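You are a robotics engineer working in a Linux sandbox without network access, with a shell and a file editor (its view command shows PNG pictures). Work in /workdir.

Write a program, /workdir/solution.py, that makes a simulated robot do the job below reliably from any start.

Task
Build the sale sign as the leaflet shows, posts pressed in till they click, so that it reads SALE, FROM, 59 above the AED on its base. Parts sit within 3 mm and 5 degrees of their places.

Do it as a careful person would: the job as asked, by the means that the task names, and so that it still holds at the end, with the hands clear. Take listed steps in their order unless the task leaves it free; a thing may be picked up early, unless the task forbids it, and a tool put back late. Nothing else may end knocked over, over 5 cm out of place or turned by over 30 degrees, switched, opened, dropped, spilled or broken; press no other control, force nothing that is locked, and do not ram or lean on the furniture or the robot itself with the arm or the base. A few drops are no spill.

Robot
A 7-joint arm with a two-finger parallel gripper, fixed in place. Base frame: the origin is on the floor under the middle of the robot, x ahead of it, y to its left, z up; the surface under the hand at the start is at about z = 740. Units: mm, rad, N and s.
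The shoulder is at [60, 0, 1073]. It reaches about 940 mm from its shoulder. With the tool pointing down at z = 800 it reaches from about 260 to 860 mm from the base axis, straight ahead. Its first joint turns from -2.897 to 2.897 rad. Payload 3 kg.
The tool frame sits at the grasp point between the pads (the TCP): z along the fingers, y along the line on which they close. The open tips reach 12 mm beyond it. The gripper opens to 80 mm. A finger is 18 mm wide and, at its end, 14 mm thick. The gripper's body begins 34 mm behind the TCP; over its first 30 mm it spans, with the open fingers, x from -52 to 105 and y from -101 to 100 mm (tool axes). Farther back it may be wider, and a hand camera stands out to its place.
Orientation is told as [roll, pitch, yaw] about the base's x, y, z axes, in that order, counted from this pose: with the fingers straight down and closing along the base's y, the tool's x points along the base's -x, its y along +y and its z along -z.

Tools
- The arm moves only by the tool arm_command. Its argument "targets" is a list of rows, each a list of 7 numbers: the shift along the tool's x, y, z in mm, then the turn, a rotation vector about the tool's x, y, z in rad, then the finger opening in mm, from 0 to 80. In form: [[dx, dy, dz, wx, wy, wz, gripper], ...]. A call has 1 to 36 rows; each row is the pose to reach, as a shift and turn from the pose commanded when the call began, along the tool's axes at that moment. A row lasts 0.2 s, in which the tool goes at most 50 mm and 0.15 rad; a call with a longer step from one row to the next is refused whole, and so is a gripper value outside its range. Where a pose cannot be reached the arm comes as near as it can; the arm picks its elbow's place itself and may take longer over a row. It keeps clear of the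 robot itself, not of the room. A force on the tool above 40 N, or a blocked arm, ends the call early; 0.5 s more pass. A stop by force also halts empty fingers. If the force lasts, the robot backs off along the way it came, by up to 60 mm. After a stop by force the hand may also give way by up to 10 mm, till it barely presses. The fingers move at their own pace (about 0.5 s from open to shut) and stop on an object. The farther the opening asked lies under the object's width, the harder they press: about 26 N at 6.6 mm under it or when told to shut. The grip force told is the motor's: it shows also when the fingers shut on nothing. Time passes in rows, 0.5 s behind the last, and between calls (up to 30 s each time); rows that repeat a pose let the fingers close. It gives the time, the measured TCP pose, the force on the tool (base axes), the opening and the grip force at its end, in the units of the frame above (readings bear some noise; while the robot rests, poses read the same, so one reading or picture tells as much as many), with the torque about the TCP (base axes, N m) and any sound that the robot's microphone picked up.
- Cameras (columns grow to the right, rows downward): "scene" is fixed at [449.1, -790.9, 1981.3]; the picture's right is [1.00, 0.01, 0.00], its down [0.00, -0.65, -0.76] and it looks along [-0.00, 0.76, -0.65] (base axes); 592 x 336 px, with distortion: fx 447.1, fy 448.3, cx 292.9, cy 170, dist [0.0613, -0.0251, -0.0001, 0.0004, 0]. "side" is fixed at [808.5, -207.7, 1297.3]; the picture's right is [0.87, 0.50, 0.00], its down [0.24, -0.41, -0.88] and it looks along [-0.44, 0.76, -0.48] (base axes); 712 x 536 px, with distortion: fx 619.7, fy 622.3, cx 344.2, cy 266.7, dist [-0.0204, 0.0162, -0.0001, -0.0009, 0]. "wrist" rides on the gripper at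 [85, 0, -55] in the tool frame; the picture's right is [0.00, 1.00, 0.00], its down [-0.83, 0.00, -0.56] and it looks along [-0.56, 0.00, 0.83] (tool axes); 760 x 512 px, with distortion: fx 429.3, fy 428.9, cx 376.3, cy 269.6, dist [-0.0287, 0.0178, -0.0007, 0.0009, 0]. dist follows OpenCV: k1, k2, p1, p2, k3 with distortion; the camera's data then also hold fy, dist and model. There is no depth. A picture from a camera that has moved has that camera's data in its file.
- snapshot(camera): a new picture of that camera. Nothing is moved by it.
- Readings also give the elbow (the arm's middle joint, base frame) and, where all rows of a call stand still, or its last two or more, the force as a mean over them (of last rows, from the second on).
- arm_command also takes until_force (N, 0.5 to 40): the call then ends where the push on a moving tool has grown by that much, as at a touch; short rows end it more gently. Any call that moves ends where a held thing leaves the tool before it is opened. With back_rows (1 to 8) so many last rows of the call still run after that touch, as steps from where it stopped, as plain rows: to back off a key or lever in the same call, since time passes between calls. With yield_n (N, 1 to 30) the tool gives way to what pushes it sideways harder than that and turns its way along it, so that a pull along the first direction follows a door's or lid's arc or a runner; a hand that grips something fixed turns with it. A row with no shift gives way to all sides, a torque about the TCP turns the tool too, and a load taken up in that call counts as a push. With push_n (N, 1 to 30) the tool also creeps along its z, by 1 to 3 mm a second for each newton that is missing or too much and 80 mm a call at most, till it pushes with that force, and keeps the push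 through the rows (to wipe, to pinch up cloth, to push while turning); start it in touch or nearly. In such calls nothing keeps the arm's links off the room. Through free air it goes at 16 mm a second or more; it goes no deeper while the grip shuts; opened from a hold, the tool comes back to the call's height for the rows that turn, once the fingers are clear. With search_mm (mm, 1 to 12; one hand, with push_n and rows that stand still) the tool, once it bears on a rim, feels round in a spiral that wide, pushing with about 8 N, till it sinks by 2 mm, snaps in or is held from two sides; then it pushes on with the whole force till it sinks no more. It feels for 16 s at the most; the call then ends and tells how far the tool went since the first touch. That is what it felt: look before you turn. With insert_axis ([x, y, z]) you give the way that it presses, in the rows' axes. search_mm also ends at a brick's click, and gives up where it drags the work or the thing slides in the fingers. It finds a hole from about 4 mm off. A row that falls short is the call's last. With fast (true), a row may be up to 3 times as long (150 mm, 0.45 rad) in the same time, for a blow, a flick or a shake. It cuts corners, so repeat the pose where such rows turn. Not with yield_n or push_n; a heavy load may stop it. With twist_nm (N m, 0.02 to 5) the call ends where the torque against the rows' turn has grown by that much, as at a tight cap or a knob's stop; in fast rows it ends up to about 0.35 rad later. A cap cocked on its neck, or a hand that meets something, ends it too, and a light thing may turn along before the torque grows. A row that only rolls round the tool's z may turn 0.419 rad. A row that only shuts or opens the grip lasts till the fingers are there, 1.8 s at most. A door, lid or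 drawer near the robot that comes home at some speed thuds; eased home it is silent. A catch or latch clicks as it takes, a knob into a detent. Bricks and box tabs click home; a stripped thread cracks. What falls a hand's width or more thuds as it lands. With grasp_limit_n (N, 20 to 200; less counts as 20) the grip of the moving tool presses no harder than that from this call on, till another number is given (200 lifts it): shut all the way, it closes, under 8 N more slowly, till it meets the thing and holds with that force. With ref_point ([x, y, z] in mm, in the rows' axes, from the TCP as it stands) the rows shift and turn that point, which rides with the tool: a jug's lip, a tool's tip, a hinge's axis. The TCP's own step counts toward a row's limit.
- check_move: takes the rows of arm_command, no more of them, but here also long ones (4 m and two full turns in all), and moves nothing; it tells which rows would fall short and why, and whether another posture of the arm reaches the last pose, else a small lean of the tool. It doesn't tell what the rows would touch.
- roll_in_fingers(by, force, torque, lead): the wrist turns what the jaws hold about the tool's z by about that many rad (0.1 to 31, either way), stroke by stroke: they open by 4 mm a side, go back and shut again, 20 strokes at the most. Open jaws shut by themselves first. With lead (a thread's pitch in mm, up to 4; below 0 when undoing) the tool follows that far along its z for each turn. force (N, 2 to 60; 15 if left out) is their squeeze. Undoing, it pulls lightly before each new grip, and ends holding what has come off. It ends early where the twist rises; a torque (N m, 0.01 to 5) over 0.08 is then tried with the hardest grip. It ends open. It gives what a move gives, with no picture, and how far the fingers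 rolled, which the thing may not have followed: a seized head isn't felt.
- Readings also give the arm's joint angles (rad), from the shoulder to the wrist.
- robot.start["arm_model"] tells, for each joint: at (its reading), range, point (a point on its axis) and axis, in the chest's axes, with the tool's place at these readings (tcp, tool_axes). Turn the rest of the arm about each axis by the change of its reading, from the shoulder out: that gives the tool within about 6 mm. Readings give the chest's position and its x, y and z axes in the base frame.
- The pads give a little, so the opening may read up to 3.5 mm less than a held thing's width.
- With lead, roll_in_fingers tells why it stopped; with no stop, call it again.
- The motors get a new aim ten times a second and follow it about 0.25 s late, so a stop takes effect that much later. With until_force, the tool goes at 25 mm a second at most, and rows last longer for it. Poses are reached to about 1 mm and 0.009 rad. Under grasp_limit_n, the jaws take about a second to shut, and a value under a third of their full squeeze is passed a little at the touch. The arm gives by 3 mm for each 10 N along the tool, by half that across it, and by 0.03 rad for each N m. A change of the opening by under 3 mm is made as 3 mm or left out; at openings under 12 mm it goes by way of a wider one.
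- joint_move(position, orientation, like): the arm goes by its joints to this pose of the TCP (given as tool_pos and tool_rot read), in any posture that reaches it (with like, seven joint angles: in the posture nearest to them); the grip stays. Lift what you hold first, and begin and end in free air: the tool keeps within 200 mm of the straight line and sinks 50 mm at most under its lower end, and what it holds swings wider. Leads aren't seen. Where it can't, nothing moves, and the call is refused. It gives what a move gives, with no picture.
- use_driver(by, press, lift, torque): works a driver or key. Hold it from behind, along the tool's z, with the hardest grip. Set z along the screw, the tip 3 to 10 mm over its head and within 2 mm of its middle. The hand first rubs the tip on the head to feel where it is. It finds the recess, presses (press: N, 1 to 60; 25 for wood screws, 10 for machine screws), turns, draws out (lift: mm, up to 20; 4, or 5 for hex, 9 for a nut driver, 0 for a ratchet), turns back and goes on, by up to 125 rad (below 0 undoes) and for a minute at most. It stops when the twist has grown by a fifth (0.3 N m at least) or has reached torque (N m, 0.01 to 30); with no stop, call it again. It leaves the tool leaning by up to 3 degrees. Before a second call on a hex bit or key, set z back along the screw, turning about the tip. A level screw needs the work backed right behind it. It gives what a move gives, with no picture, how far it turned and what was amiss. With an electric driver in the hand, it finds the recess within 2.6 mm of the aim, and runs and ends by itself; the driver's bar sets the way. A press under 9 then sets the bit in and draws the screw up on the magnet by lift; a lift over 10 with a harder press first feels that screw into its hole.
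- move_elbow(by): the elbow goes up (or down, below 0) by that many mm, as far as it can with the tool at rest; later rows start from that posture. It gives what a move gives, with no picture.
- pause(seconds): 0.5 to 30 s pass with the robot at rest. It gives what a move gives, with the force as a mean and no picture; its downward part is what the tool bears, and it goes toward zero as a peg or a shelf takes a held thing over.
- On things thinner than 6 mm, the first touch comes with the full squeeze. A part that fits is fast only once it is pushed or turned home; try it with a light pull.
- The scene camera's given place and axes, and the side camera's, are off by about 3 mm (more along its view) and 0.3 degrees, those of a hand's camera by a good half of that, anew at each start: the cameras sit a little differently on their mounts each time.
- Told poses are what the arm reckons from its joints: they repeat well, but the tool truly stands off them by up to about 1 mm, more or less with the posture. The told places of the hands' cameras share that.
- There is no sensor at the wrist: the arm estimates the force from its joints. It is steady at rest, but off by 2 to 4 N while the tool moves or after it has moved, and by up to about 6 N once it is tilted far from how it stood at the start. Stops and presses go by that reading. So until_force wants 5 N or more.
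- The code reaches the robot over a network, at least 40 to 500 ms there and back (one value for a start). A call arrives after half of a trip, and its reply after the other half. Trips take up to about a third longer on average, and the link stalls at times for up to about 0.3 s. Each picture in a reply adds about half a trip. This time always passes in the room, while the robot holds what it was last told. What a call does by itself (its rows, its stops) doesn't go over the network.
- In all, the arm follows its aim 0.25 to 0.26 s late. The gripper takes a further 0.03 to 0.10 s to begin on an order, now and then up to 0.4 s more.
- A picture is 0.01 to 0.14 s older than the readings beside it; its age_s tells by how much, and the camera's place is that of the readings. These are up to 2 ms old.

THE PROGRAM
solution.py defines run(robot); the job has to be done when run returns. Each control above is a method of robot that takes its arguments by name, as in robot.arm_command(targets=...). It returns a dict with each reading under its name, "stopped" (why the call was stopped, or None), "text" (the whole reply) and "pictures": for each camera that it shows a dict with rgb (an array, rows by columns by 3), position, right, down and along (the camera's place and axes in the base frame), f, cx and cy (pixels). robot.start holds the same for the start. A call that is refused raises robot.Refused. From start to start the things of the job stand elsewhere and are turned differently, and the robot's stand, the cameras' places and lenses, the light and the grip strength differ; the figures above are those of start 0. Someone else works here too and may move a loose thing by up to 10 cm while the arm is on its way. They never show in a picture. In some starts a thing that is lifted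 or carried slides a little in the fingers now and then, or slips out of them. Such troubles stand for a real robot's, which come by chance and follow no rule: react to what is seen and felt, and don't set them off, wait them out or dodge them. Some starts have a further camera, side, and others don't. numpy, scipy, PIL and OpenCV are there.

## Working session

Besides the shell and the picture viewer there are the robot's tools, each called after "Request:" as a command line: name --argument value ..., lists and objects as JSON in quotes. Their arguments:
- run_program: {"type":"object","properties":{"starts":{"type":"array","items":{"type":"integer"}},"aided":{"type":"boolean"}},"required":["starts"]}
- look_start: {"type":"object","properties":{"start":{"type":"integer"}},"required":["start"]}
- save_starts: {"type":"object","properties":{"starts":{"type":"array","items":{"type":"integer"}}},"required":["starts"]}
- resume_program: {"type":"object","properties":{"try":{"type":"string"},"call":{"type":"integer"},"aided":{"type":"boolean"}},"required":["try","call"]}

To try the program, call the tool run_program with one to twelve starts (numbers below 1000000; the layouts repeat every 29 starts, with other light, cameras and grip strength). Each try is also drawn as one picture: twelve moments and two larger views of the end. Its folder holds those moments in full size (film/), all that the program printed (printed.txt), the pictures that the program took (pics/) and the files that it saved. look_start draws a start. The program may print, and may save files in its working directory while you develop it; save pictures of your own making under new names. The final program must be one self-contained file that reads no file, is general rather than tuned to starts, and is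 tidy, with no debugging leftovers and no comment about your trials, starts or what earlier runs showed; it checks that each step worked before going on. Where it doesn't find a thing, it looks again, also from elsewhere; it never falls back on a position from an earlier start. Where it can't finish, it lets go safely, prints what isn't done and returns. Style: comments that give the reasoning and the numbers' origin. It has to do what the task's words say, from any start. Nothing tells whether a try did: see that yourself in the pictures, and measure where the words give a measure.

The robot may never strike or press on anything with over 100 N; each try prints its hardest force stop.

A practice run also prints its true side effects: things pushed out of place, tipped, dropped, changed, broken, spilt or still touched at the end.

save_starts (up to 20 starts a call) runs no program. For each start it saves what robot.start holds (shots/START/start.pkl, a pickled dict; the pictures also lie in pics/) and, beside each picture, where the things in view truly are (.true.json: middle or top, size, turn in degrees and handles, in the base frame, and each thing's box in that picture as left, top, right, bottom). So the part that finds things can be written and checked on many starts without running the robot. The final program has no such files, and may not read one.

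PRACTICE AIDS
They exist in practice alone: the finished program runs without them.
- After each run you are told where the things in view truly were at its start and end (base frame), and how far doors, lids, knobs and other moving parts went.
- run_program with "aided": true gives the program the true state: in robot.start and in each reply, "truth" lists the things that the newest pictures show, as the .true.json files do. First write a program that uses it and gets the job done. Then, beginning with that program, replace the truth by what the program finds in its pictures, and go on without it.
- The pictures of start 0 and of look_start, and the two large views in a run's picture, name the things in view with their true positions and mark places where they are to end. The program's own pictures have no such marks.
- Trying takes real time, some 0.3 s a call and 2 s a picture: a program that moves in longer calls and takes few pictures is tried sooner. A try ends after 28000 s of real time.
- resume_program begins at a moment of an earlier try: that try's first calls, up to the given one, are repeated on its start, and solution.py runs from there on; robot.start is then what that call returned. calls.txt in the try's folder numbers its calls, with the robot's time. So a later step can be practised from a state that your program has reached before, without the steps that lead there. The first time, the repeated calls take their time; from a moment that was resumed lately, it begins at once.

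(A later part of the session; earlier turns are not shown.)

```bash
cd /workdir; sed -n 285,335p src/80_job.py; cat src/60_steps.py
```

```text
            plan = planner.shift(thing, lambda: planner.openness(carry(thing.T, thing.shape.middle), thing) > before + 20)
            if plan:
                return self.slide(thing, plan)
        raise GiveUp(f"the {thing.name} cannot be brought within reach")

    def arrange(self):
        """The base and the bar are brought within reach first, while nothing stands in the way."""
        scene, planner, steps = self.scene, self.planner, self.steps
        if not planner.placeable(steps):
            return self.make_room(scene.base, lambda: planner.placeable(steps, 8), [scene.bar])
        good = functools.partial(planner.all_roomy, steps[-1:], steps[:-1])
        plan = not good() and planner.shift(scene.bar, good)
        return self.slide(scene.bar, plan) if plan else True

    def tidy(self):
        """The rack and the holder go back if they had to be slid far."""
        for thing in (self.scene.rack, self.scene.holder):
            home = self.homes.get(thing)
            if home is not None and thing.off(home) > 42:
                goals = [between(home, thing.T, share) for share in np.arange(0, 35, 5) / thing.off(home)]
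                plan = self.planner.shift(thing, lambda: True, goals[::-1][2:] + goals[::-1][:2])
                if plan is None:
                    raise GiveUp(f"the {thing.name} cannot be slid back")
                return self.slide(thing, plan)
        return True

    # ---- taking and placing

    def plan(self, step, later):
        """The next transfer for the step's part. If it is out of reach, it is slid nearer instead."""
        scene, planner, part = self.scene, self.planner, step.part
        step = planner.vacant(step)

        def leaves_room(place):
            with scene.supposing():
                part.on, part.local = scene.base, place
                return planner.possible(later[:2])

        if part is scene.posts[0]:      # the other posts must still be able to go in beside it
            step.places = list(filter(leaves_room, step.places)) or step.places
        as_it_came = part.on or (part is scene.bar and part.T[2, 2] > 0.999)
        transfer = planner.transfer(step) if as_it_came else planner.detour(step)
        if transfer and transfer.dead_end and part is not scene.bar:
            # If the part would only stand there as it stands here, its store is fetched nearer instead.
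            alike = (abs((transfer.step.carrier.T @ transfer.place - part.T)[2]) < (0.15, 0.15, 0.15, 4)).all()
            fetch = alike and planner.fetch_store(step, transfer)
            if fetch:
                part.lost = transfer.step.carrier is not TABLE_TOP
                return self.slide(*fetch)
        if transfer:
            return transfer
# ----------------------------------------------------------------------------
# How each part may be taken and put in
# ----------------------------------------------------------------------------

@dataclasses.dataclass(eq=False)
class Step:
    """One part and where it is to go."""
    part: Thing
    carrier: Thing      # what it goes into or onto
    places: list        # the poses on the carrier that would do
    grips: list         # (cost, tool pose in the part's frame), the cheapest first
    entry: float = 0.0  # how far above its place the part begins to go in
    slide: float = 0.0  # how much of that way it may slide by itself
    gap: float = 20.0   # how much wider than the part the fingers open, to come and to go

    def span(self, grip):
        return abs(grip[:3, 1]).round() @ self.part.shape.size

    def opening(self, grip):
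        return min(self.span(grip) + self.gap, 80.0)


@dataclasses.dataclass
class Stroke:
    """A straight way down: where it begins and ends, and the posture at its beginning."""
    cost: float
    top: np.ndarray
    end: np.ndarray
    posture: np.ndarray


@dataclasses.dataclass
class Transfer:
    """One way to do a step."""
    cost: float
    step: Step
    grip: np.ndarray
    descent: Stroke
    place: np.ndarray
    dead_end: int = 0       # the number of its stage, if the part will not get on from there


TILTS = (0, -0.15, 0.15, -0.3, 0.3)     # in the plane of the pads: gains reach or room


def by_cost(grips):
    return sorted(grips, key=lambda grip: grip[0])


def grips_at(height, offsets):
    """Grips from above, either way round. An offset is towards the camera, which then sees that end."""
    return by_cost((abs(tilt) * 8 + cost, at(yaw=flip) @ hand_pose(-offset, 0, height, pitch=tilt))
                   for offset, cost in offsets for tilt in TILTS for flip in (0, np.pi))


def any_grips(part, rough=False):
    """Grips from above on a part that lies any way. With the hand leaning by 45 degrees one way at
    the taking and the other way at the putting, a part gets a quarter turn. In a rough grip the pads
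    are not square to a part that leans; that is good enough to lift it and lay it down elsewhere."""
    grips = []
    for rank in (0, 1):
        frame, half = part.lying(rank)
        up = (part.T @ frame)[2, :3]
        if up[2] < 0.5 or half[1] > 36:
            continue
        lean, flat = -np.arctan2(up[1], up[2]), half[2] < 3
        places = np.linspace(11 - half[0], half[0] - 11, 3 + 2 * int(half[0] / 35))
        for roll in np.linspace(0, np.clip(lean, -0.45, 0.45), 1 + rough * min(int(abs(lean) / 0.06), 3)):
            # The fingers' lowest corner goes this far below the part's top: nearly to the table, or less
            # where something is in the way, or beyond a card that has room under it. A pad is 21 mm long.
            step = half[1] * abs(np.sin(roll))
            depths = (12, 6, 1.8) if flat else (min(2 * half[2] - 3, 27), min(2 * half[2] - 7, 19))
            depths = [depth + step for depth in depths if not flat or depth + 2 * step < 21]
            for x, tilt, flip, (i, depth) in itertools.product(
                    places, (0, -0.4, 0.4, -0.8, 0.8) + (-1.15, 1.15) * int(half[2] > 30), (0, np.pi), enumerate(depths)):
                height = half[2] - depth + 12 * np.cos(tilt) + 9 * abs(np.sin(tilt))
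                cost = rank + 0.3 * i + abs(tilt) * (1.5 if flat else 0.3) + abs(x) / 300 + 2 * abs(roll)
                grips.append((cost, frame @ twist([0, 0, 0, roll, 0, 0]) @ hand_pose(x, 0, height, flip, tilt)))
    return by_cost(grips)


def table_step(part, grips):
    # Where the fingers would meet the table first, the part may fall the last 20 mm.
    return Step(part, TABLE_TOP, [], grips, entry=20, slide=20, gap=13)


def post_step(post, base, sockets):
    # 13 mm below the top, the pads lie fully on the post and the pin stays 8 mm off the hand's body.
    return Step(post, base, [at(x, 0, BASE_TOP, yaw) for x in sockets for yaw in (0, np.pi)],
                grips_at(post.shape.size[2] - 13, [(0, 0)]), entry=TENON)


def card_step(card, base, x, z):
    # The hand cannot follow a card all the way down between the posts. It is let go
    # once both its edges run at least 16 mm deep in their grooves.
    number = card.shape is NUMBER
    offsets = [(0, 0), (4, 0.05), (-4, 0.05), (15, 0.5)] if number else [(15, 0), (0, 0.1), (36, 0.2), (57, 0.6), (-57, 2.5)]
    return Step(card, base, [at(x, 0, BASE_TOP + z)], grips_at(card.shape.size[2] - 7, offsets),
                entry=LONG - z, slide=(SHORT if number else LONG - z) - 16)


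def bar_step(bar, base):
    # The tips stay 3 mm above the table.
    return Step(bar, base, [at(0, 0, BASE_TOP + LONG, yaw) for yaw in (0, np.pi)],
                grips_at(15, [(28, 0), (50, 0.6), (-30, 2.5), (70, 3)]), entry=PIN)


class Planner:
    def __init__(self, kinematics, scene):
        self.kinematics, self.scene = kinematics, scene
        self.spurned = []       # poses that the tool did not get to

    def open_to(self, T):
        return self.kinematics.within_reach(T) and all(norm(untwist(inv(S) @ T) * (1, 1, 1, 30, 30, 30)) > 6 for S in self.spurned)

    def stroke(self, top, end, opening, things, least=0):
        if not (self.open_to(top) and self.open_to(end)) or hand_room([end], opening, things)[0] < least:
            return None
        poses = line(top, end, 25)
        free = hand_room(poses, opening, things).min()
        found = free >= least and self.kinematics.follow(poses, things)
        return Stroke(found[0] + 0.1 * max(5 - free, 0), top, end, found[1][0]) if found else None

    def descent(self, thing, grip, opening, short=0):
        """Down to a grip (or so far short of it), from where the tips are 15 mm above all that stands beside it."""
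        end = raised(thing.T @ grip, short)
        if end[2, 2] > 0.1:
            return None
        neighbours = self.scene.contents(thing.on or thing) + [thing]
        height = max(carry(t.T, t.shape.skin)[:, 2].max() for t in neighbours) + 27
        return self.stroke(raised(end, max(height - end[2, 3], 40)), end, opening, self.scene.things())

    def insertion(self, step, place, grip, lenient=False):
        """From 15 mm above the entry down to where the part is let go. Once it is in the hand, and
        sits a little otherwise than planned, the margins may be used up in part."""
        home, things = step.carrier.T @ place @ grip, self.scene.things(but=[step.part])
        top, opening = raised(home, step.entry + 15), step.opening(grip)
        if home[2, 2] > 0.1 or not self.kinematics.within_reach(top):
            return None
        slides = np.arange(0, step.slide + 1, 4.0)[::-1]
        free = np.minimum.accumulate(hand_room([raised(home, s) for s in slides], opening, things))
        if free[0] < -2.5 * lenient:
            return None
        slide = slides[free >= min(free[0], 2)].min()
        stroke = self.stroke(top, raised(home, slide), opening, things, -2.5 * lenient)
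        if stroke:
            stroke.cost += slide / 60
        return stroke

    def transfer(self, step, thorough=True):
        """The best way to do a step (unless thorough, the first), or None."""
        best = None
        for cost, grip in step.grips:
            if best and (cost > best.cost - 0.3 or not thorough):
                break
            descent = self.descent(step.part, grip, step.opening(grip))
            for place in step.places if descent else ():
                insertion = self.insertion(step, place, grip)
                if insertion and (not best or cost + descent.cost + insertion.cost < best.cost):
                    best = Transfer(cost + descent.cost + insertion.cost, step, grip, descent, place)
                    if not thorough:
                        break
        return best

    def vacant(self, step):
        """The step without the sockets that are taken."""
        taken = [t.local[:3, 3] for t in self.scene.contents(step.carrier) if t is not step.part]
        return dataclasses.replace(step, places=[p for p in step.places if all(norm(p[:3, 3] - spot) > 10 for spot in taken)])

    # ---- bringing a fallen part back into play

    def rack_places(self, card, turns):
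        """Where the card could stand in the rack, turned so in its own plane; its middle 15 mm inside the rack's ends."""
        others = self.scene.things(but=[card, self.scene.rack])
        places = [in_slot(card.shape, *spot) for spot in grid(np.linspace(-108, 108, 11), SLOTS, (0, np.pi), turns)]
        return [place for place, free in zip(places, room(self.scene.rack.T @ places, card.shape.skin, others)) if free > 4]

    def openness(self, spots, part):
        """How good these spots are for the part to lie at: far from other things, and at middle reach, where the arm is nimblest."""
        far = norm(spots[..., :2] - self.kinematics.shoulder[:2], axis=-1)
        return distance(spots, self.scene.things(but=[part]), 170) - 0.5 * np.maximum(abs(far - 550) - 90, 0)

    def table_places(self, part):
        """The roomiest spots to lay the part down, with the side up that is up now."""
        frame, half = part.lying()
        lie = at(z=-carry(inv(frame), part.shape.skin)[:, 2].min()) @ inv(frame)
        if part is self.scene.bar and half[2] > half[1]:
            # On its narrow side the bar cannot be rolled in a grip, as a finger would end up under it.
            # It is let go low down, rolled beyond the 36 degrees at which it tips over.
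            lie = at(z=45) @ twist([0, 0, 0, 0.75, 0, 0]) @ inv(frame)
        others = self.scene.things(but=[part])
        spots = carry(self.scene.room.T, grid(*[np.arange(130 - half, half - 130, 24) for half in TABLE_HALF], [10]))
        merit, places = self.openness(spots, part), []
        for _ in range(4):
            x, y, _ = spots[merit.argmax()]
            places += [at(x, y, 0, yaw) @ lie for yaw in np.arange(8) * np.pi / 4]
            merit[norm(spots[:, :2] - (x, y), axis=1) < 70] = -np.inf
        return [place for place, free in zip(places, room(TABLE_TOP.T @ places, part.shape.skin, others)) if free > 12]

    def stages(self, step):
        """The steps that a part may take from where it lies: the nearer to its goal, the earlier."""
        part, scene = step.part, self.scene
        anyhow = Step(part, TABLE_TOP, [], any_grips(part), gap=13)
        if part.read:
            yield step
        if part.shape in POSTS:
            yield dataclasses.replace(step, grips=anyhow.grips, gap=anyhow.gap)
            sockets = [at(x, 0, HOLDER_TOP, yaw) for x in (0, -HOLDER_X, HOLDER_X) for yaw in (0, np.pi)]
            yield self.vacant(dataclasses.replace(anyhow, carrier=scene.holder, places=sockets, entry=TENON))
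        for turns in ((0,), (-np.pi / 2, np.pi / 2)) if part.shape in CARDS else ():
            yield dataclasses.replace(anyhow, carrier=scene.rack, places=self.rack_places(part, turns), entry=RAIL_TOP - RACK_FLOOR)
        yield dataclasses.replace(table_step(part, any_grips(part, rough=True)), places=self.table_places(part))

    def gets_on(self, step, number):
        """Whether the part could be taken to a stage that comes before the one with this number."""
        return any(self.transfer(stage, thorough=False) for stage in itertools.islice(self.stages(step), number - 1))

    def detour(self, step):
        """The next transfer for a part that is not as it came. It is best if a further one will be possible after it."""
        part, fallback = step.part, None
        for number, stage in enumerate(self.stages(step), 1):
            for _ in range(6):
                transfer = self.transfer(stage, thorough=len(stage.places) < 8)
                if transfer is None:
                    break
                if stage.carrier is step.carrier:
                    return transfer
                with self.scene.supposing():
                    part.on, part.local = None, stage.carrier.T @ transfer.place
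                    if self.gets_on(step, fallback.dead_end if fallback else number) or (not part.read and self.transfer(step, thorough=False)):
                        return transfer
                fallback = fallback or dataclasses.replace(transfer, dead_end=number)
                stage.places = [place for place in stage.places if norm(place - transfer.place) > 70 * (stage.carrier is self.scene.rack)]
        return fallback

    # ---- sliding things within reach

    def fetch_store(self, step, stuck):
        """A slide of the rack or the holder that leads a loose part out of a dead end: (thing, slide), or None."""
        part = step.part
        store = self.scene.holder if part.shape in POSTS else self.scene.rack
        towards = np.arctan2(*(self.kinematics.shoulder - store.T[:3, 3])[1::-1])
        goals = [at(far * np.cos(towards + side), far * np.sin(towards + side)) @ store.T @ at(yaw=turn)
                 for far, side, turn in grid((50, 100, 150), (0, 0.6, -0.6), (0, 0.3, -0.3))]
        with self.scene.supposing():
            if stuck.step.carrier is store:
                part.on, part.local = store, inv(store.T) @ part.T
            slide = self.shift(store, lambda: self.gets_on(step, stuck.dead_end), goals)
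        return slide and (store, slide)

    def possible(self, steps):
        """Whether these steps could be done in turn."""
        if not steps:
            return True
        step = steps[0]
        for spot in {tuple(place[:3, 3]) for place in self.vacant(step).places}:
            places = [p for p in step.places if tuple(p[:3, 3]) == spot]
            if self.transfer(dataclasses.replace(step, places=places), thorough=False):
                with self.scene.supposing():
                    step.part.on, step.part.local = step.carrier, places[0]
                    if self.possible(steps[1:]):
                        return True
        return False

    def roomy(self, step, limit):
        """Whether a grip that costs less than the limit would do, with 10 mm of reach to spare: a slide is not exact."""
        farther = at(*10 * unit(step.part.T[:2, 3] - self.kinematics.shoulder[:2])) @ step.part.T
        grips = [(cost, grip) for cost, grip in step.grips if cost < limit and self.kinematics.within_reach(farther @ grip)]
        return self.transfer(dataclasses.replace(step, grips=grips), thorough=False) is not None

    def all_roomy(self, steps, after=()):
        """Whether these steps would be easy to do in turn, once those others are done."""
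        with self.scene.supposing():
            for step in [*after, *steps]:
                if step in steps and not self.roomy(self.vacant(step), 2.4 if step.part is self.scene.bar else 0.7):
                    return False
                step.part.on, step.part.local = step.carrier, self.vacant(step).places[0]
        return True

    def placeable(self, steps, spare=0):
        """Whether each part could be put in with a plain grip, wherever it comes from, with so much reach to spare."""
        base = self.scene.base
        with self.scene.supposing():
            base.T = at(*spare * unit(base.T[:2, 3] - self.kinematics.shoulder[:2])) @ base.T
            for step in map(self.vacant, steps):
                if not any(self.insertion(step, place, grip) for place in step.places for cost, grip in step.grips if cost < 0.7):
                    return False
                step.part.on, step.part.local = base, step.places[0]
        return True

    def graspable(self, part):
        """Whether the part would be easy to take, once it had come down flat on the table."""
        with self.scene.supposing():
            part.T = part.flat()
            step = Step(part, TABLE_TOP, [], any_grips(part), gap=25)
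            return (room([part.T], part.shape.skin, self.scene.things(but=[part]))[0] > 8
                    and any(self.descent(part, grip, step.opening(grip)) for _, grip in step.grips if (part.T @ grip)[2, 2] < -0.95))

    def touches(self, part):
        """Where the shut fingertips could press on a part, to draw it along: near its middle and with room, if possible."""
        frame, half = part.lying()
        face, tips, touches = part.T @ frame @ at(z=half[2]), skin(finger_boxes(0)[::2], 30), []
        for x, y, yaw, lean in grid((0, -0.35, 0.35, -0.7, 0.7), (0, -0.6, 0.6) if half[1] > 15 else [0],
                                    np.arange(12) * np.pi / 6, (0.1, -0.25, 0.3, 0.5, 0.7, 0.9)):
            T = hand_pose(*carry(face, half * (x, y, 0)), yaw, lean) @ at(9 * np.sign(lean), 0, -12)
            touches.append((np.hypot(x, y) + abs(lean), raised(T, -carry(inv(face) @ T, tips)[:, 2].min() / face[2, 2])))
        others = self.scene.things(but=[part])
        free = [room([T], HAND, others + [TABLE_TOP])[0] if self.kinematics.within_reach(T) else 0 for _, T in touches]
        return by_cost((cost - spare / 20, inv(part.T) @ T) for (cost, T), spare in zip(touches, free) if spare > 4)

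    def handles(self, thing):
        """Where a thing can be taken hold of to slide it: (grip, opening); with no opening, it is pressed from above."""
        def grips(xs, y, height, opening):
            return [(hand_pose(x, y, height, flip), opening) for x in xs for flip in (0, np.pi)]

        scene = self.scene
        if thing is scene.rack:     # by its front rails, the hand's body just above the strips
            return grips((10, -35, 55), SLOTS[0], RAIL_TOP + 7, 38)
        if thing is scene.base:
            return grips((0, -41, 41), 0, BASE_TOP - 4, 60)
        if thing is scene.holder:
            return grips((0, -30, -60, 30, 60), 0, HOLDER_TOP - 3, 58)
        level = thing is scene.bar and thing.T[2, 2] > 0.999
        return (grips((0, -40, 40, -75, 75), 0, 15, 44) if level else []) + [(grip, 0) for _, grip in self.touches(thing)]

    def slide(self, thing, descent, opening, goal):
        """Whether the hand can take the thing from that descent to the goal, and rise there."""
        others = self.scene.things(but=[thing] + self.scene.contents(thing))
        poses = [T @ inv(thing.T) @ descent.end for T in line(thing.T, goal)]
        poses.append(raised(poses[-1], 30))
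        return (hand_room(poses, opening, others).min() >= 0
                and self.kinematics.follow(line(descent.top, descent.end, 40) + poses, others, descent.posture) is not None)

    def shift(self, thing, good, goals=None):
        """The least slide of a thing after which good() holds: (descent, opening, goal), or None."""
        scene, shoulder = self.scene, self.kinematics.shoulder[:2]
        fallen = thing in scene.parts
        if goals is None:
            turns, step = ([0] if fallen else np.arange(-2, 3) * 0.3, 18) if fallen or thing is scene.bar else (np.arange(-2, 3) * 0.2, 14)
            changes = grid(np.arange(-12, 13) * step, np.arange(-12, 13) * step, turns)
            changes = changes[np.argsort(norm(changes * (1, 1, 160), axis=1))][1:]
            middle = carry(thing.T, thing.shape.middle)[:2]
            goals = [at(*middle + (x, y), 0, yaw) @ at(*-middle) @ thing.T for x, y, yaw in changes
                     if np.hypot(x, y) <= 12 * step and norm(middle + (x, y) - shoulder) < max(norm(middle - shoulder) + 1, 650)]
        moving = [thing] + scene.contents(thing)
        points = np.vstack([carry(inv(thing.T) @ t.T, t.shape.skin[::3]) for t in moving])
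        others, handles = scene.things(but=moving), None
        need = min(0 if fallen else 10, room([thing.T], points, others)[0] - 1) - 3 * fallen       # a fallen part may brush along things
        for goal in goals:
            if room([goal], points, others)[0] < need or room(line(thing.T, goal, 10), points, others).min() < need:
                continue
            with scene.supposing():
                thing.T = goal
                if not good():
                    continue
            if handles is None:
                descents = ((self.descent(thing, grip, opening, 0 if opening else 3), opening) for grip, opening in self.handles(thing))
                handles = list(itertools.islice((handle for handle in descents if handle[0]), 24))
            if not handles:
                break
            for descent, opening in handles:
                if self.slide(thing, descent, opening, goal):
                    return descent, opening, goal
        return None

    def viewpoint(self, point, bearings, slants, distances, opening, load):
        """A free pose from which the camera looks at the point; the earlier of each choice is preferred."""
        things = self.scene.things(but=[load])
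        for (i, bearing), (j, slant), (k, far) in sorted(
                itertools.product(*map(enumerate, (bearings, slants, distances))), key=lambda c: sum(n for n, _ in c)):
            T = hand_pose(0, 0, 0, bearing, CAMERA_SLANT - slant)
            T[:3, 3] = point - carry(T @ CAMERA, [0, -0.1 * far, far])      # a little above the fingers in the picture
            clear = load is None or room([T @ load.T], load.shape.skin, things + [TABLE_TOP])[0] > 20
            if clear and self.open_to(T) and hand_room([T], opening, things)[0] > 20:
                found = self.kinematics.follow([T], things)
                if found and found[0] < 2:
                    return T, found[1][0]
        return None
```

```bash
cd /workdir; cat src/10_geom.py src/20_parts.py src/35_lost.py
```

```text
# ----------------------------------------------------------------------------
# Rigid poses (4 x 4 matrices)
# ----------------------------------------------------------------------------

UP = np.array([0.0, 0.0, 1.0])
FINGERS_DOWN = np.diag([-1.0, 1.0, -1.0])   # the tool's axes at roll = pitch = yaw = 0
inv = np.linalg.inv
norm = np.linalg.norm


def pose(position=(0, 0, 0), axes=None):
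    T = np.eye(4)
    T[:3, 3] = position
    if axes is not None:
        u, _, vt = np.linalg.svd(axes)       # told axes are rounded: square them up
        T[:3, :3] = u @ vt
    return T


def twist(v):
    """The pose made of a shift v[:3] and a rotation vector v[3:]; or one pose for each row of v."""
    v = np.array(v, float)
    T = np.zeros(v.shape[:-1] + (4, 4))
    T[..., :3, :3] = cv2.Rodrigues(v[3:])[0] if v.ndim == 1 else Rotation.from_rotvec(v[:, 3:]).as_matrix()
    T[..., :3, 3], T[..., 3, 3] = v[..., :3], 1
    return T


def untwist(T):
    return np.r_[T[:3, 3], Rotation.from_matrix(T[:3, :3]).as_rotvec()]


def at(x=0.0, y=0.0, z=0.0, yaw=0.0):
    return twist([x, y, z, 0, 0, yaw])


def yaw_of(T):
    return float(np.arctan2(T[1, 0], T[0, 0]))


def wrap(angle):
    return (angle + np.pi) % (2 * np.pi) - np.pi


def carry(T, points):
    """The points as one pose moves them, or as each of a stack of poses does."""
    return np.asarray(points, float) @ T[..., :3, :3].swapaxes(-1, -2) + (T[:3, 3] if T.ndim == 2 else T[:, None, :3, 3])


def unit(v):
    return v / (norm(v, axis=-1, keepdims=True) + 1e-9)


def raised(T, height):
    return at(z=height) @ T


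def between(A, B, share):
    """The pose that lies this share of the straight way from A to B."""
    return A @ twist(untwist(inv(A) @ B) * share)


def hand_pose(x, y, z, yaw=0.0, pitch=0.0, roll=0.0):
    """Fingers down, closing along the y of a frame turned by yaw; the camera is on its -x side."""
    return at(x, y, z, yaw) @ twist([0, 0, 0, 0, pitch, 0]) @ twist([0, 0, 0, roll, 0, 0]) @ pose(axes=FINGERS_DOWN)


# ----------------------------------------------------------------------------
# The kit. Sizes (mm) are measured on the parts; where they lie is found anew.
# ----------------------------------------------------------------------------

TABLE = 740.0


def box(x, y, z):
    """Bounds (2 x 3) from three pairs; a single number is a half width."""
    return np.array([(-s, s) if np.isscalar(s) else sorted(s) for s in (x, y, z)], float).T


def grid(*axes):
    return np.stack(np.meshgrid(*axes, indexing="ij"), -1).reshape(-1, len(axes)).astype(float)


def skin(boxes, step):
    """Points all over the faces of the boxes."""
    points = []
    for low, high in boxes:
        p = grid(*[np.linspace(a, b, int(np.ceil((b - a) / step)) + 1) for a, b in zip(low, high)])
        points.append(p[((p == low) | (p == high)).any(1)])
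    return np.vstack(points)


class Shape:
    """A union of boxes: `boxes` give the edges that a camera sees, `hull` the room it takes."""

    def __init__(self, boxes, hull=None, step=4.0):
        self.boxes = np.array(boxes)
        self.hull = self.boxes if hull is None else np.array(hull)
        self.middle, self.size = self.hull[0].mean(0), self.hull[0, 1] - self.hull[0, 0]     # of its main body
        self.skin = skin(self.hull, max(step, 8))
        self.low, self.high = self.hull[:, 0].min(0), self.hull[:, 1].max(0)
        axes, rows = np.eye(3), []
        for b, k, i, j in itertools.product(self.boxes, range(3), (0, 1), (0, 1)):
            u, v, length = (k + 1) % 3, (k + 2) % 3, b[1, k] - b[0, k]
            count = max(4, int(length / step))       # short edges tell as much as long ones
            inset = min(length * 0.35, step / 2)
            p = np.zeros((count, 3))
            p[:, k], p[:, u], p[:, v] = np.linspace(b[0, k] + inset, b[1, k] - inset, count), b[i, u], b[j, v]
            # Where boxes meet flush there is no edge to see.
            out_u, out_v = 0.1 * (2 * i - 1) * axes[u], 0.1 * (2 * j - 1) * axes[v]
            one, other, both = (self.holds(p + d) for d in (out_u - out_v, out_v - out_u, out_u + out_v))
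            p = p[~(one | other | both) | ((one != other) & both)]
            rows.append(np.c_[p, np.tile(np.r_[axes[k], 10 * out_u, 10 * out_v], (len(p), 1))])
        self.edge, self.along, *self.faces = np.hsplit(np.vstack(rows), 4)     # faces: the two that meet there

    def holds(self, points):
        p = points[:, None]
        return ((p > self.boxes[:, 0]) & (p < self.boxes[:, 1])).all(-1).any(1)


def socket_block(half_x, half_y, z, sockets):
    """A block along x with a 16 x 12 socket at each of these places."""
    ends = [-half_x] + [x + side for x in sockets for side in (-8, 8)] + [half_x]
    return ([box(half_x, (side * 6, side * half_y), z) for side in (-1, 1)]
            + [box(ends[i:i + 2], 6, z) for i in range(0, len(ends), 2)])


def post_shape(height, pin):
    """An H section with a groove to either side, counted from the shoulder over its tenon."""
    tenon = box(7.5, 5.5, (-TENON, 0))
    pins = [box(3, 3, (height, height + pin - 2))] if pin else []      # round, and pointed: a box of about its look
    return Shape([box(11, (2, 8), (0, height)), box(11, (-8, -2), (0, height)), box(5, 2, (0, height)), tenon] + pins,
                 [box(11, 8, (0, height)), tenon, box(3.5, 3.5, (0, height + pin))], step=3)


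TENON, PIN = 18.0, 13.0
LONG, SHORT = 192.0, 98.0               # the posts from shoulder to top
BASE_TOP, HOLDER_TOP, RACK_FLOOR, RAIL_TOP = 34.0, 29.0, 8.0, 22.0
POST_X = 82.0                           # the outer sockets of the base, and the bar's holes
HOLDER_X = 60.0
SLOTS = (-62.5, -2.5, 62.5)             # the rack's slots, from its front to its back

# The things on the table have their origin on it, under their middle, and face their own -y.
BASE = Shape([box(110, 50, (0, 12.5))] + socket_block(100, 20, (12.5, BASE_TOP), (-POST_X, 0, POST_X)),
             [box(110, 50, (0, 12.5)), box(100, 20, (0, BASE_TOP))])
HOLDER = Shape([box(100, 35, (0, 10))] + socket_block(90, 20, (10, HOLDER_TOP), (-HOLDER_X, 0, HOLDER_X)),
               [box(100, 35, (0, 10)), box(90, 20, (10, HOLDER_TOP))])
RACK = Shape([box(124.5, 87, (0, RACK_FLOOR))]
             + [box(124.5, (y + side * 2.5, y + side * 10), (RACK_FLOOR, RAIL_TOP)) for y in SLOTS for side in (-1, 1)],
             [box(125, 87.5, (0, RACK_FLOOR))] + [box(125, (y - 10.5, y + 10.5), (0, RAIL_TOP)) for y in SLOTS], step=6)
BAR = Shape([box(98, 11, (0, 16))], step=3)
LONG_POST, SHORT_POST = post_shape(LONG, PIN), post_shape(SHORT, 0)
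# Cards stand on their origin, printed on the -y face.
NUMBER, FROM, SALE = (Shape([box(w / 2, 1.5, (0, h))], step=3) for w, h in ((70, 100), (152, 40), (152, 50)))
POSTS, CARDS = (LONG_POST, SHORT_POST), (NUMBER, FROM, SALE)
# Counted from the middle of the table top: a wall at its left end, and the kit's carton in the corner there.
TABLE_HALF = np.array([600.0, 400.0])
ROOM = Shape([box((-800, -600), 1500, (-700, 1200)), box((-600, -280), (190, 400), (0, 100))], step=200)
RIM = Shape([box(*TABLE_HALF, (-1, 0))], step=6)
LEAFLET_SIZE, LEAFLET_LEAN = (420.0, 297.0), 0.47     # an A3 board that leans back


def in_slot(shape, x, y, yaw, turn):
    """The pose in the rack of a card that stands there, turned in its own plane by quarters."""
    return at(x, y, RACK_FLOOR + shape.size[0 if turn else 2] / 2, yaw) @ twist([0, 0, 0, 0, turn, 0]) @ at(*-shape.middle)


class Thing:
    """A shape at a pose T: in the base frame, or in the tool frame while it is held."""

    def __init__(self, name, shape, local, on=None):
        self.name, self.shape = name, shape
        self.on, self.local = on, local     # the thing that it stands in and moves with, and its pose there
        self.held = False
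        self.lost = False       # it has moved by itself: T is only where it was last
        self.vouched = False    # it was thought lost, but was found where it had been
        self.print = None       # of a card: how its front looks
        self.read = True        # of a card: whether that print was seen since it fell, so that its top is known

    @property
    def T(self):
        return self.local if self.on is None else self.on.T @ self.local

    @T.setter
    def T(self, T):
        self.local = T if self.on is None else inv(self.on.T) @ T

    def corners(self, T=None):
        return carry(self.T if T is None else T, grid(*self.shape.hull[0].T))

    def off(self, T):
        """How far its farthest corner is from where it would be at the pose T."""
        return norm(self.corners() - self.corners(T), axis=1).max()

    def lying(self, rank=0):
        """A frame in its middle, with z along its most (or second most) upright axis and x along the
        longer of the other two; and its half sizes in that frame."""
        size, axes = self.shape.size, np.eye(3)
        k = np.argsort(-abs(self.T[2, :3]))[rank]
        x, z = axes[(size * (1 - axes[k])).argmax()], axes[k] * np.sign(self.T[2, k])
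        frame = pose(self.shape.middle, np.array([x, np.cross(z, x), z]).T)
        return frame, size @ abs(frame[:3, :3]) / 2

    def flat(self):
        """Its pose if it came down on the table, with the side up that is most nearly so."""
        frame, half = self.lying()
        T = self.T @ frame
        return at(*T[:2, 3], TABLE + half[2], yaw_of(T)) @ inv(frame)


# ----------------------------------------------------------------------------
# Finding a part that has fallen and may lie any way
# ----------------------------------------------------------------------------

SHARED = 0.6        # among many edges, some will fit anything: those of known things count for this much less


def known_edges(view, things):
    """A mask of the pixels that lie on the edges or the print of these things, or on the fingers."""
    mask = np.zeros(view.image.shape[:2], np.float32)
    blocks = [carry(inv(CAMERA @ view.mount), grid(*block.T)) for block in finger_boxes(view.opening)]
    blocks += [carry(view.place(t), t.shape.skin) for t in things if t.name == "leaflet" or t.shape in CARDS]
    blocks += [carry(view.place(t), skin(ROOM.boxes[1:], 50)) for t in things if t.shape is ROOM]
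    for block in blocks:
        if (block[:, 2] > 20).any():
            cv2.fillConvexPoly(mask, cv2.convexHull(view.pixels(block[block[:, 2] > 20]).round().astype(np.int32)), 1)
    for thing in things:
        _, pixels, way = outline(view, thing, things)
        cv2.polylines(mask, np.stack([pixels - 3 * way, pixels + 3 * way], 1).round().astype(np.int32), False, 1, 4)
    return mask


def strange_strokes(view, known, things):
    """Straight edges in the picture that no known thing accounts for: their two ends in pixels."""
    image = view.image
    channels = (255 * np.sqrt(image.mean(-1) / 255), 128 + 2 * (image[..., 0] - image[..., 2]))   # light, and hue
    found = [cv2.createLineSegmentDetector().detect(np.clip(c, 0, 255).astype(np.uint8))[0] for c in channels]
    ends = np.vstack([np.zeros((0, 1, 4))] + [f for f in found if f is not None]).reshape(-1, 2, 2)
    ends = ends[norm(ends[:, 1] - ends[:, 0], axis=1) > 18]
    if not len(ends):
        return ends
    points = np.linspace(ends[:, 0], ends[:, 1], 9, axis=1)
    eye, way = view.rays(points[:, 4])
    foot = eye + way * (TABLE - eye[2]) / np.minimum(way[:, 2:], -0.01)
    open_table = view.shows(carry(inv(view.told @ view.mount), foot), [t for t in things if t.name == "leaflet"])
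    ends = ends[open_table & (view.read(known, points).mean(1) < 0.7)]
    return ends[np.argsort(-norm(ends[:, 1] - ends[:, 0], axis=1))[:40]]


def in_the_open(points, things):
    """Which points lie over the table, off its rim, and clear of the leaflet, the wall and the carton."""
    room = next(t for t in things if t.shape is ROOM)
    return ((abs(carry(inv(room.T), points)[:, :2]) < TABLE_HALF - 10).all(1)
            & (distance(points, [t for t in things if t.name in ("leaflet", "room")]) > 6))


def strange_lines(views, known, things):
    """Those edges in space, the clearest first: both ends slide along their rays till the other views agree."""
    heights = np.r_[np.arange(0, 60, 2.0), np.arange(60, 270, 4.0)]
    heights = TABLE + grid(heights, heights)
    lines = []
    for view, own in zip(views, known):
        for stroke in strange_strokes(view, own, things):
            eye, way = view.rays(stroke)
            ends = eye + way * ((heights - eye[2]) / np.minimum(way[:, 2], -0.01))[..., None]
            length = norm(ends[:, 1] - ends[:, 0], axis=1)
            fits = (length < LONG + 15) & in_the_open(ends.mean(1), things)
            if not fits.any():
                continue
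            ends, length, agree = ends[fits], length[fits], []
            for other, mask in zip(views, known):
                if other is not view:
                    pixels = other.project(np.linspace(ends[:, 0], ends[:, 1], 8, axis=1).reshape(-1, 3)).reshape(-1, 8, 2)
                    shown = other.edginess(pixels, unit(pixels[:, -1:] - pixels[:, :1]), 0.8)
                    agree.append((shown * (1 - SHARED * other.read(mask, pixels))).mean(1))
            score = np.sort(agree, axis=0)[-3:].mean(0) - 0.0003 * (ends[..., 2].mean(1) - TABLE)
            best = score.argmax()
            lines.append((score[best] * np.sqrt(length[best]), ends[best]))
    return [ends for _, ends in sorted(lines, key=lambda line: -line[0])]


def poses_along(line, shape):
    """All poses in which one of the shape's long edges runs along this line, and it stays above the table."""
    way, length, poses = unit(line[1] - line[0]), norm(line[1] - line[0]), []
    level = unit(np.cross(UP + (0.01, 0, 0), way))
    frame = pose(line.mean(0), np.array([way, level, np.cross(way, level)]).T)
    for k in np.nonzero(shape.size > max(length - 12, 30))[0]:
        axes = np.roll(np.eye(3), -k, axis=0)
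        half, spare = axes @ shape.size / 2, max(shape.size[k] - length, 0) / 2 + 3
        stick = half[1:].min() > 2         # a stick comes to rest on a face; a card may lean any way
        rolls = np.arange(0, 2 * np.pi, np.pi / 2 / (1 if stick else int(half[1:].max() / 2)))
        moves = frame @ twist(grid(np.arange(-spare, spare, 2.5), [0], [0], rolls, [0], [0]))
        for side in (1, -1) if stick else (1,):
            poses.append(moves @ at(0, half[1], side * half[2]) @ pose(axes=axes) @ at(*-shape.middle))
    poses = np.concatenate(poses or [np.zeros((0, 4, 4))])
    return poses[carry(poses, grid(*shape.hull[0].T))[..., 2].min(1) > TABLE - 6]


def rough_match(views, known, shape, poses):
    """How well the shape's main body shows at each pose, with no regard to what may stand before it."""
    body = Shape(shape.hull[:1], step=shape.size.max() / 10)
    weight, scores = np.sqrt(votes(body.along)), []
    for view, mask in zip(views, known):
        T = inv(view.told @ view.mount) @ poses
        points = carry(T, body.edge)
        pixels = view.pixels(points)
        way = unit(view.pixels(carry(T, body.edge + body.along)) - pixels)
        one, other = ((points * (carry(T, face) - T[:, None, :3, 3])).sum(-1) < 0 for face in body.faces)
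        shown = view.edginess(pixels, way, 1.2) * (1 - SHARED * view.read(mask, pixels))
        scores.append((shown * (one | other)) @ weight / ((one | other) @ weight + 1e-9))
    return np.sort(scores, axis=0)[-3:].mean(0)


def half_turns(shape):
    """The four poses that leave the shape's main body where it is."""
    turns = twist(np.c_[np.zeros((4, 3)), np.pi * np.eye(4)[:, 1:]])
    return at(*shape.middle) @ turns @ at(*-shape.middle)


def hone(views, part, things):
    """From a rough pose to a close one: across as a whole, then each end by itself, then lengthwise."""
    shape = part.shape
    k = shape.size.argmax()
    axes, half = np.roll(np.eye(3), -k, axis=0), shape.size[k] / 2
    middle = at(*shape.middle) @ inv(pose(axes=axes))      # a frame with its x along the part
    for reach, blur in ((14, 1.2), (5, 0.8)):
        steps = np.linspace(-reach, reach, 21)
        swings = grid([0], [0], [0], [0], steps / half / 2, steps / half / 2)
        for changes, end in ((grid([0], steps, steps, [0], [0], [0]), 0), (swings, half), (swings, -half),
                             (grid(np.arange(-2 * reach, 2 * reach + 0.1, 0.5), [0], [0], [0], [0], [0]), 0)):
            pivot = middle @ at(end)
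            search_edges(views, part, pivot @ twist(changes) @ inv(pivot), things, blur=blur)
    turn = np.roll((0.02 if shape.size.min() > 4 else 0.05, 0.02, 0.02), k)
    fit_edges(views, [part], (2, 2, 2, *turn), things, (3, 2, 2))


def sunk(poses, shape, things):
    """How deep the shape would be in other things, at each pose."""
    return -distance(carry(np.array(poses), shape.skin[::len(shape.skin) // 100 + 1]), things + [TABLE_TOP], 30, exact=True).min(1)


def borne_out(view, known, part, things):
    """The share of the part's edges that the view shows where they should be."""
    index, pixels, way = outline(view, part, things)
    if not len(index):
        return 0.0
    found, normal, weight = nearest_edges(view, pixels, way, 2)
    met = np.minimum(weight * 4, 1) * (abs(((found - pixels) * normal).sum(1)) < 1) * (1 - SHARED * view.read(known, pixels[None])[0])
    return met @ votes(part.shape.along[index]) * min(len(index) / len(part.shape.edge) / 0.4, 1)


def print_matches(views, card, things, known=None):
    """The print_match at each of the card's half turns."""
    start, matches = card.T, []
    for card.T in start @ half_turns(card.shape):
        matches.append(print_match(views, card, things, known))
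    card.T = start
    return matches


def find_fallen(views, part, others, guesses=()):
    """Sets the part to the pose that the views bear out best, and gives the share of its edges met there."""
    shape, rough, starts = part.shape, [], []
    rim = Thing("rim", RIM, next(t.T for t in others if t.shape is ROOM))
    known = [known_edges(view, others + [rim]) for view in views]
    choices = [poses_along(line, shape) for line in strange_lines(views, known, others)[:36]]
    if shape in CARDS:      # it may stand in any slot of the rack, upright or on end
        rack = next(t.T for t in others if t.shape is RACK)
        choices += [rack @ [in_slot(shape, x, y, 0, turn) for x in range(-120, 121, 2)] for y in SLOTS for turn in (0, np.pi / 2)]
    for poses in choices:
        if len(poses):
            score = rough_match(views, known, shape, poses)
            best = np.argsort(-score)[:150]
            score = score[best] - 0.03 * np.maximum(sunk(poses[best], shape, others) - 3, 0)
            rough.append((score.max(), poses[best[score.argmax()]]))
    for T in [*guesses, *(T for _, T in sorted(rough, key=lambda r: -r[0]))]:
        if sunk([T], shape, others)[0] > -20 and all(norm(carry(T, shape.middle) - carry(S, shape.middle)) > 8 for S in starts):
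            starts.append(T)
    # A rough match does not tell a post's ends apart, nor the sides of a post or of the bar.
    turns, found = [np.eye(4)], [(0.0, None)]
    if shape in POSTS:
        turns = [at(yaw=yaw) @ turn for yaw in (0, np.pi / 2) for turn in half_turns(shape)[:2]]
    elif shape is BAR:
        turns.append(at(*shape.middle) @ twist([0, 0, 0, np.pi / 2, 0, 0]) @ at(*-shape.middle))
    for T, turn in itertools.product(starts[:7], turns):
        part.local = T @ turn
        hone(views, part, others + [part])
        share = np.mean(sorted(borne_out(view, mask, part, others + [part]) for view, mask in zip(views, known))[-2:])
        printed = max(print_matches(views, part, others)) if shape in CARDS else 0
        if any(max(print_matches(views, part, others, t.print)) > max(printed, 0.5) for t in others if t.shape is shape is NUMBER):
            continue        # that is one of the other numbers
        depth = sunk([part.T], shape, others)[0]        # it has to rest on something, neither in it nor above it
        found.append((share + max(printed - 0.4, 0) - 0.05 * max(depth - 2, -8 - depth, 0), part.T))
        log("  cand", share, printed, depth, found[-1][0], carry(part.T, shape.middle), part.T[2, :3])  #DBG
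    share, part.local = max(found, key=lambda f: f[0])
    return share
```

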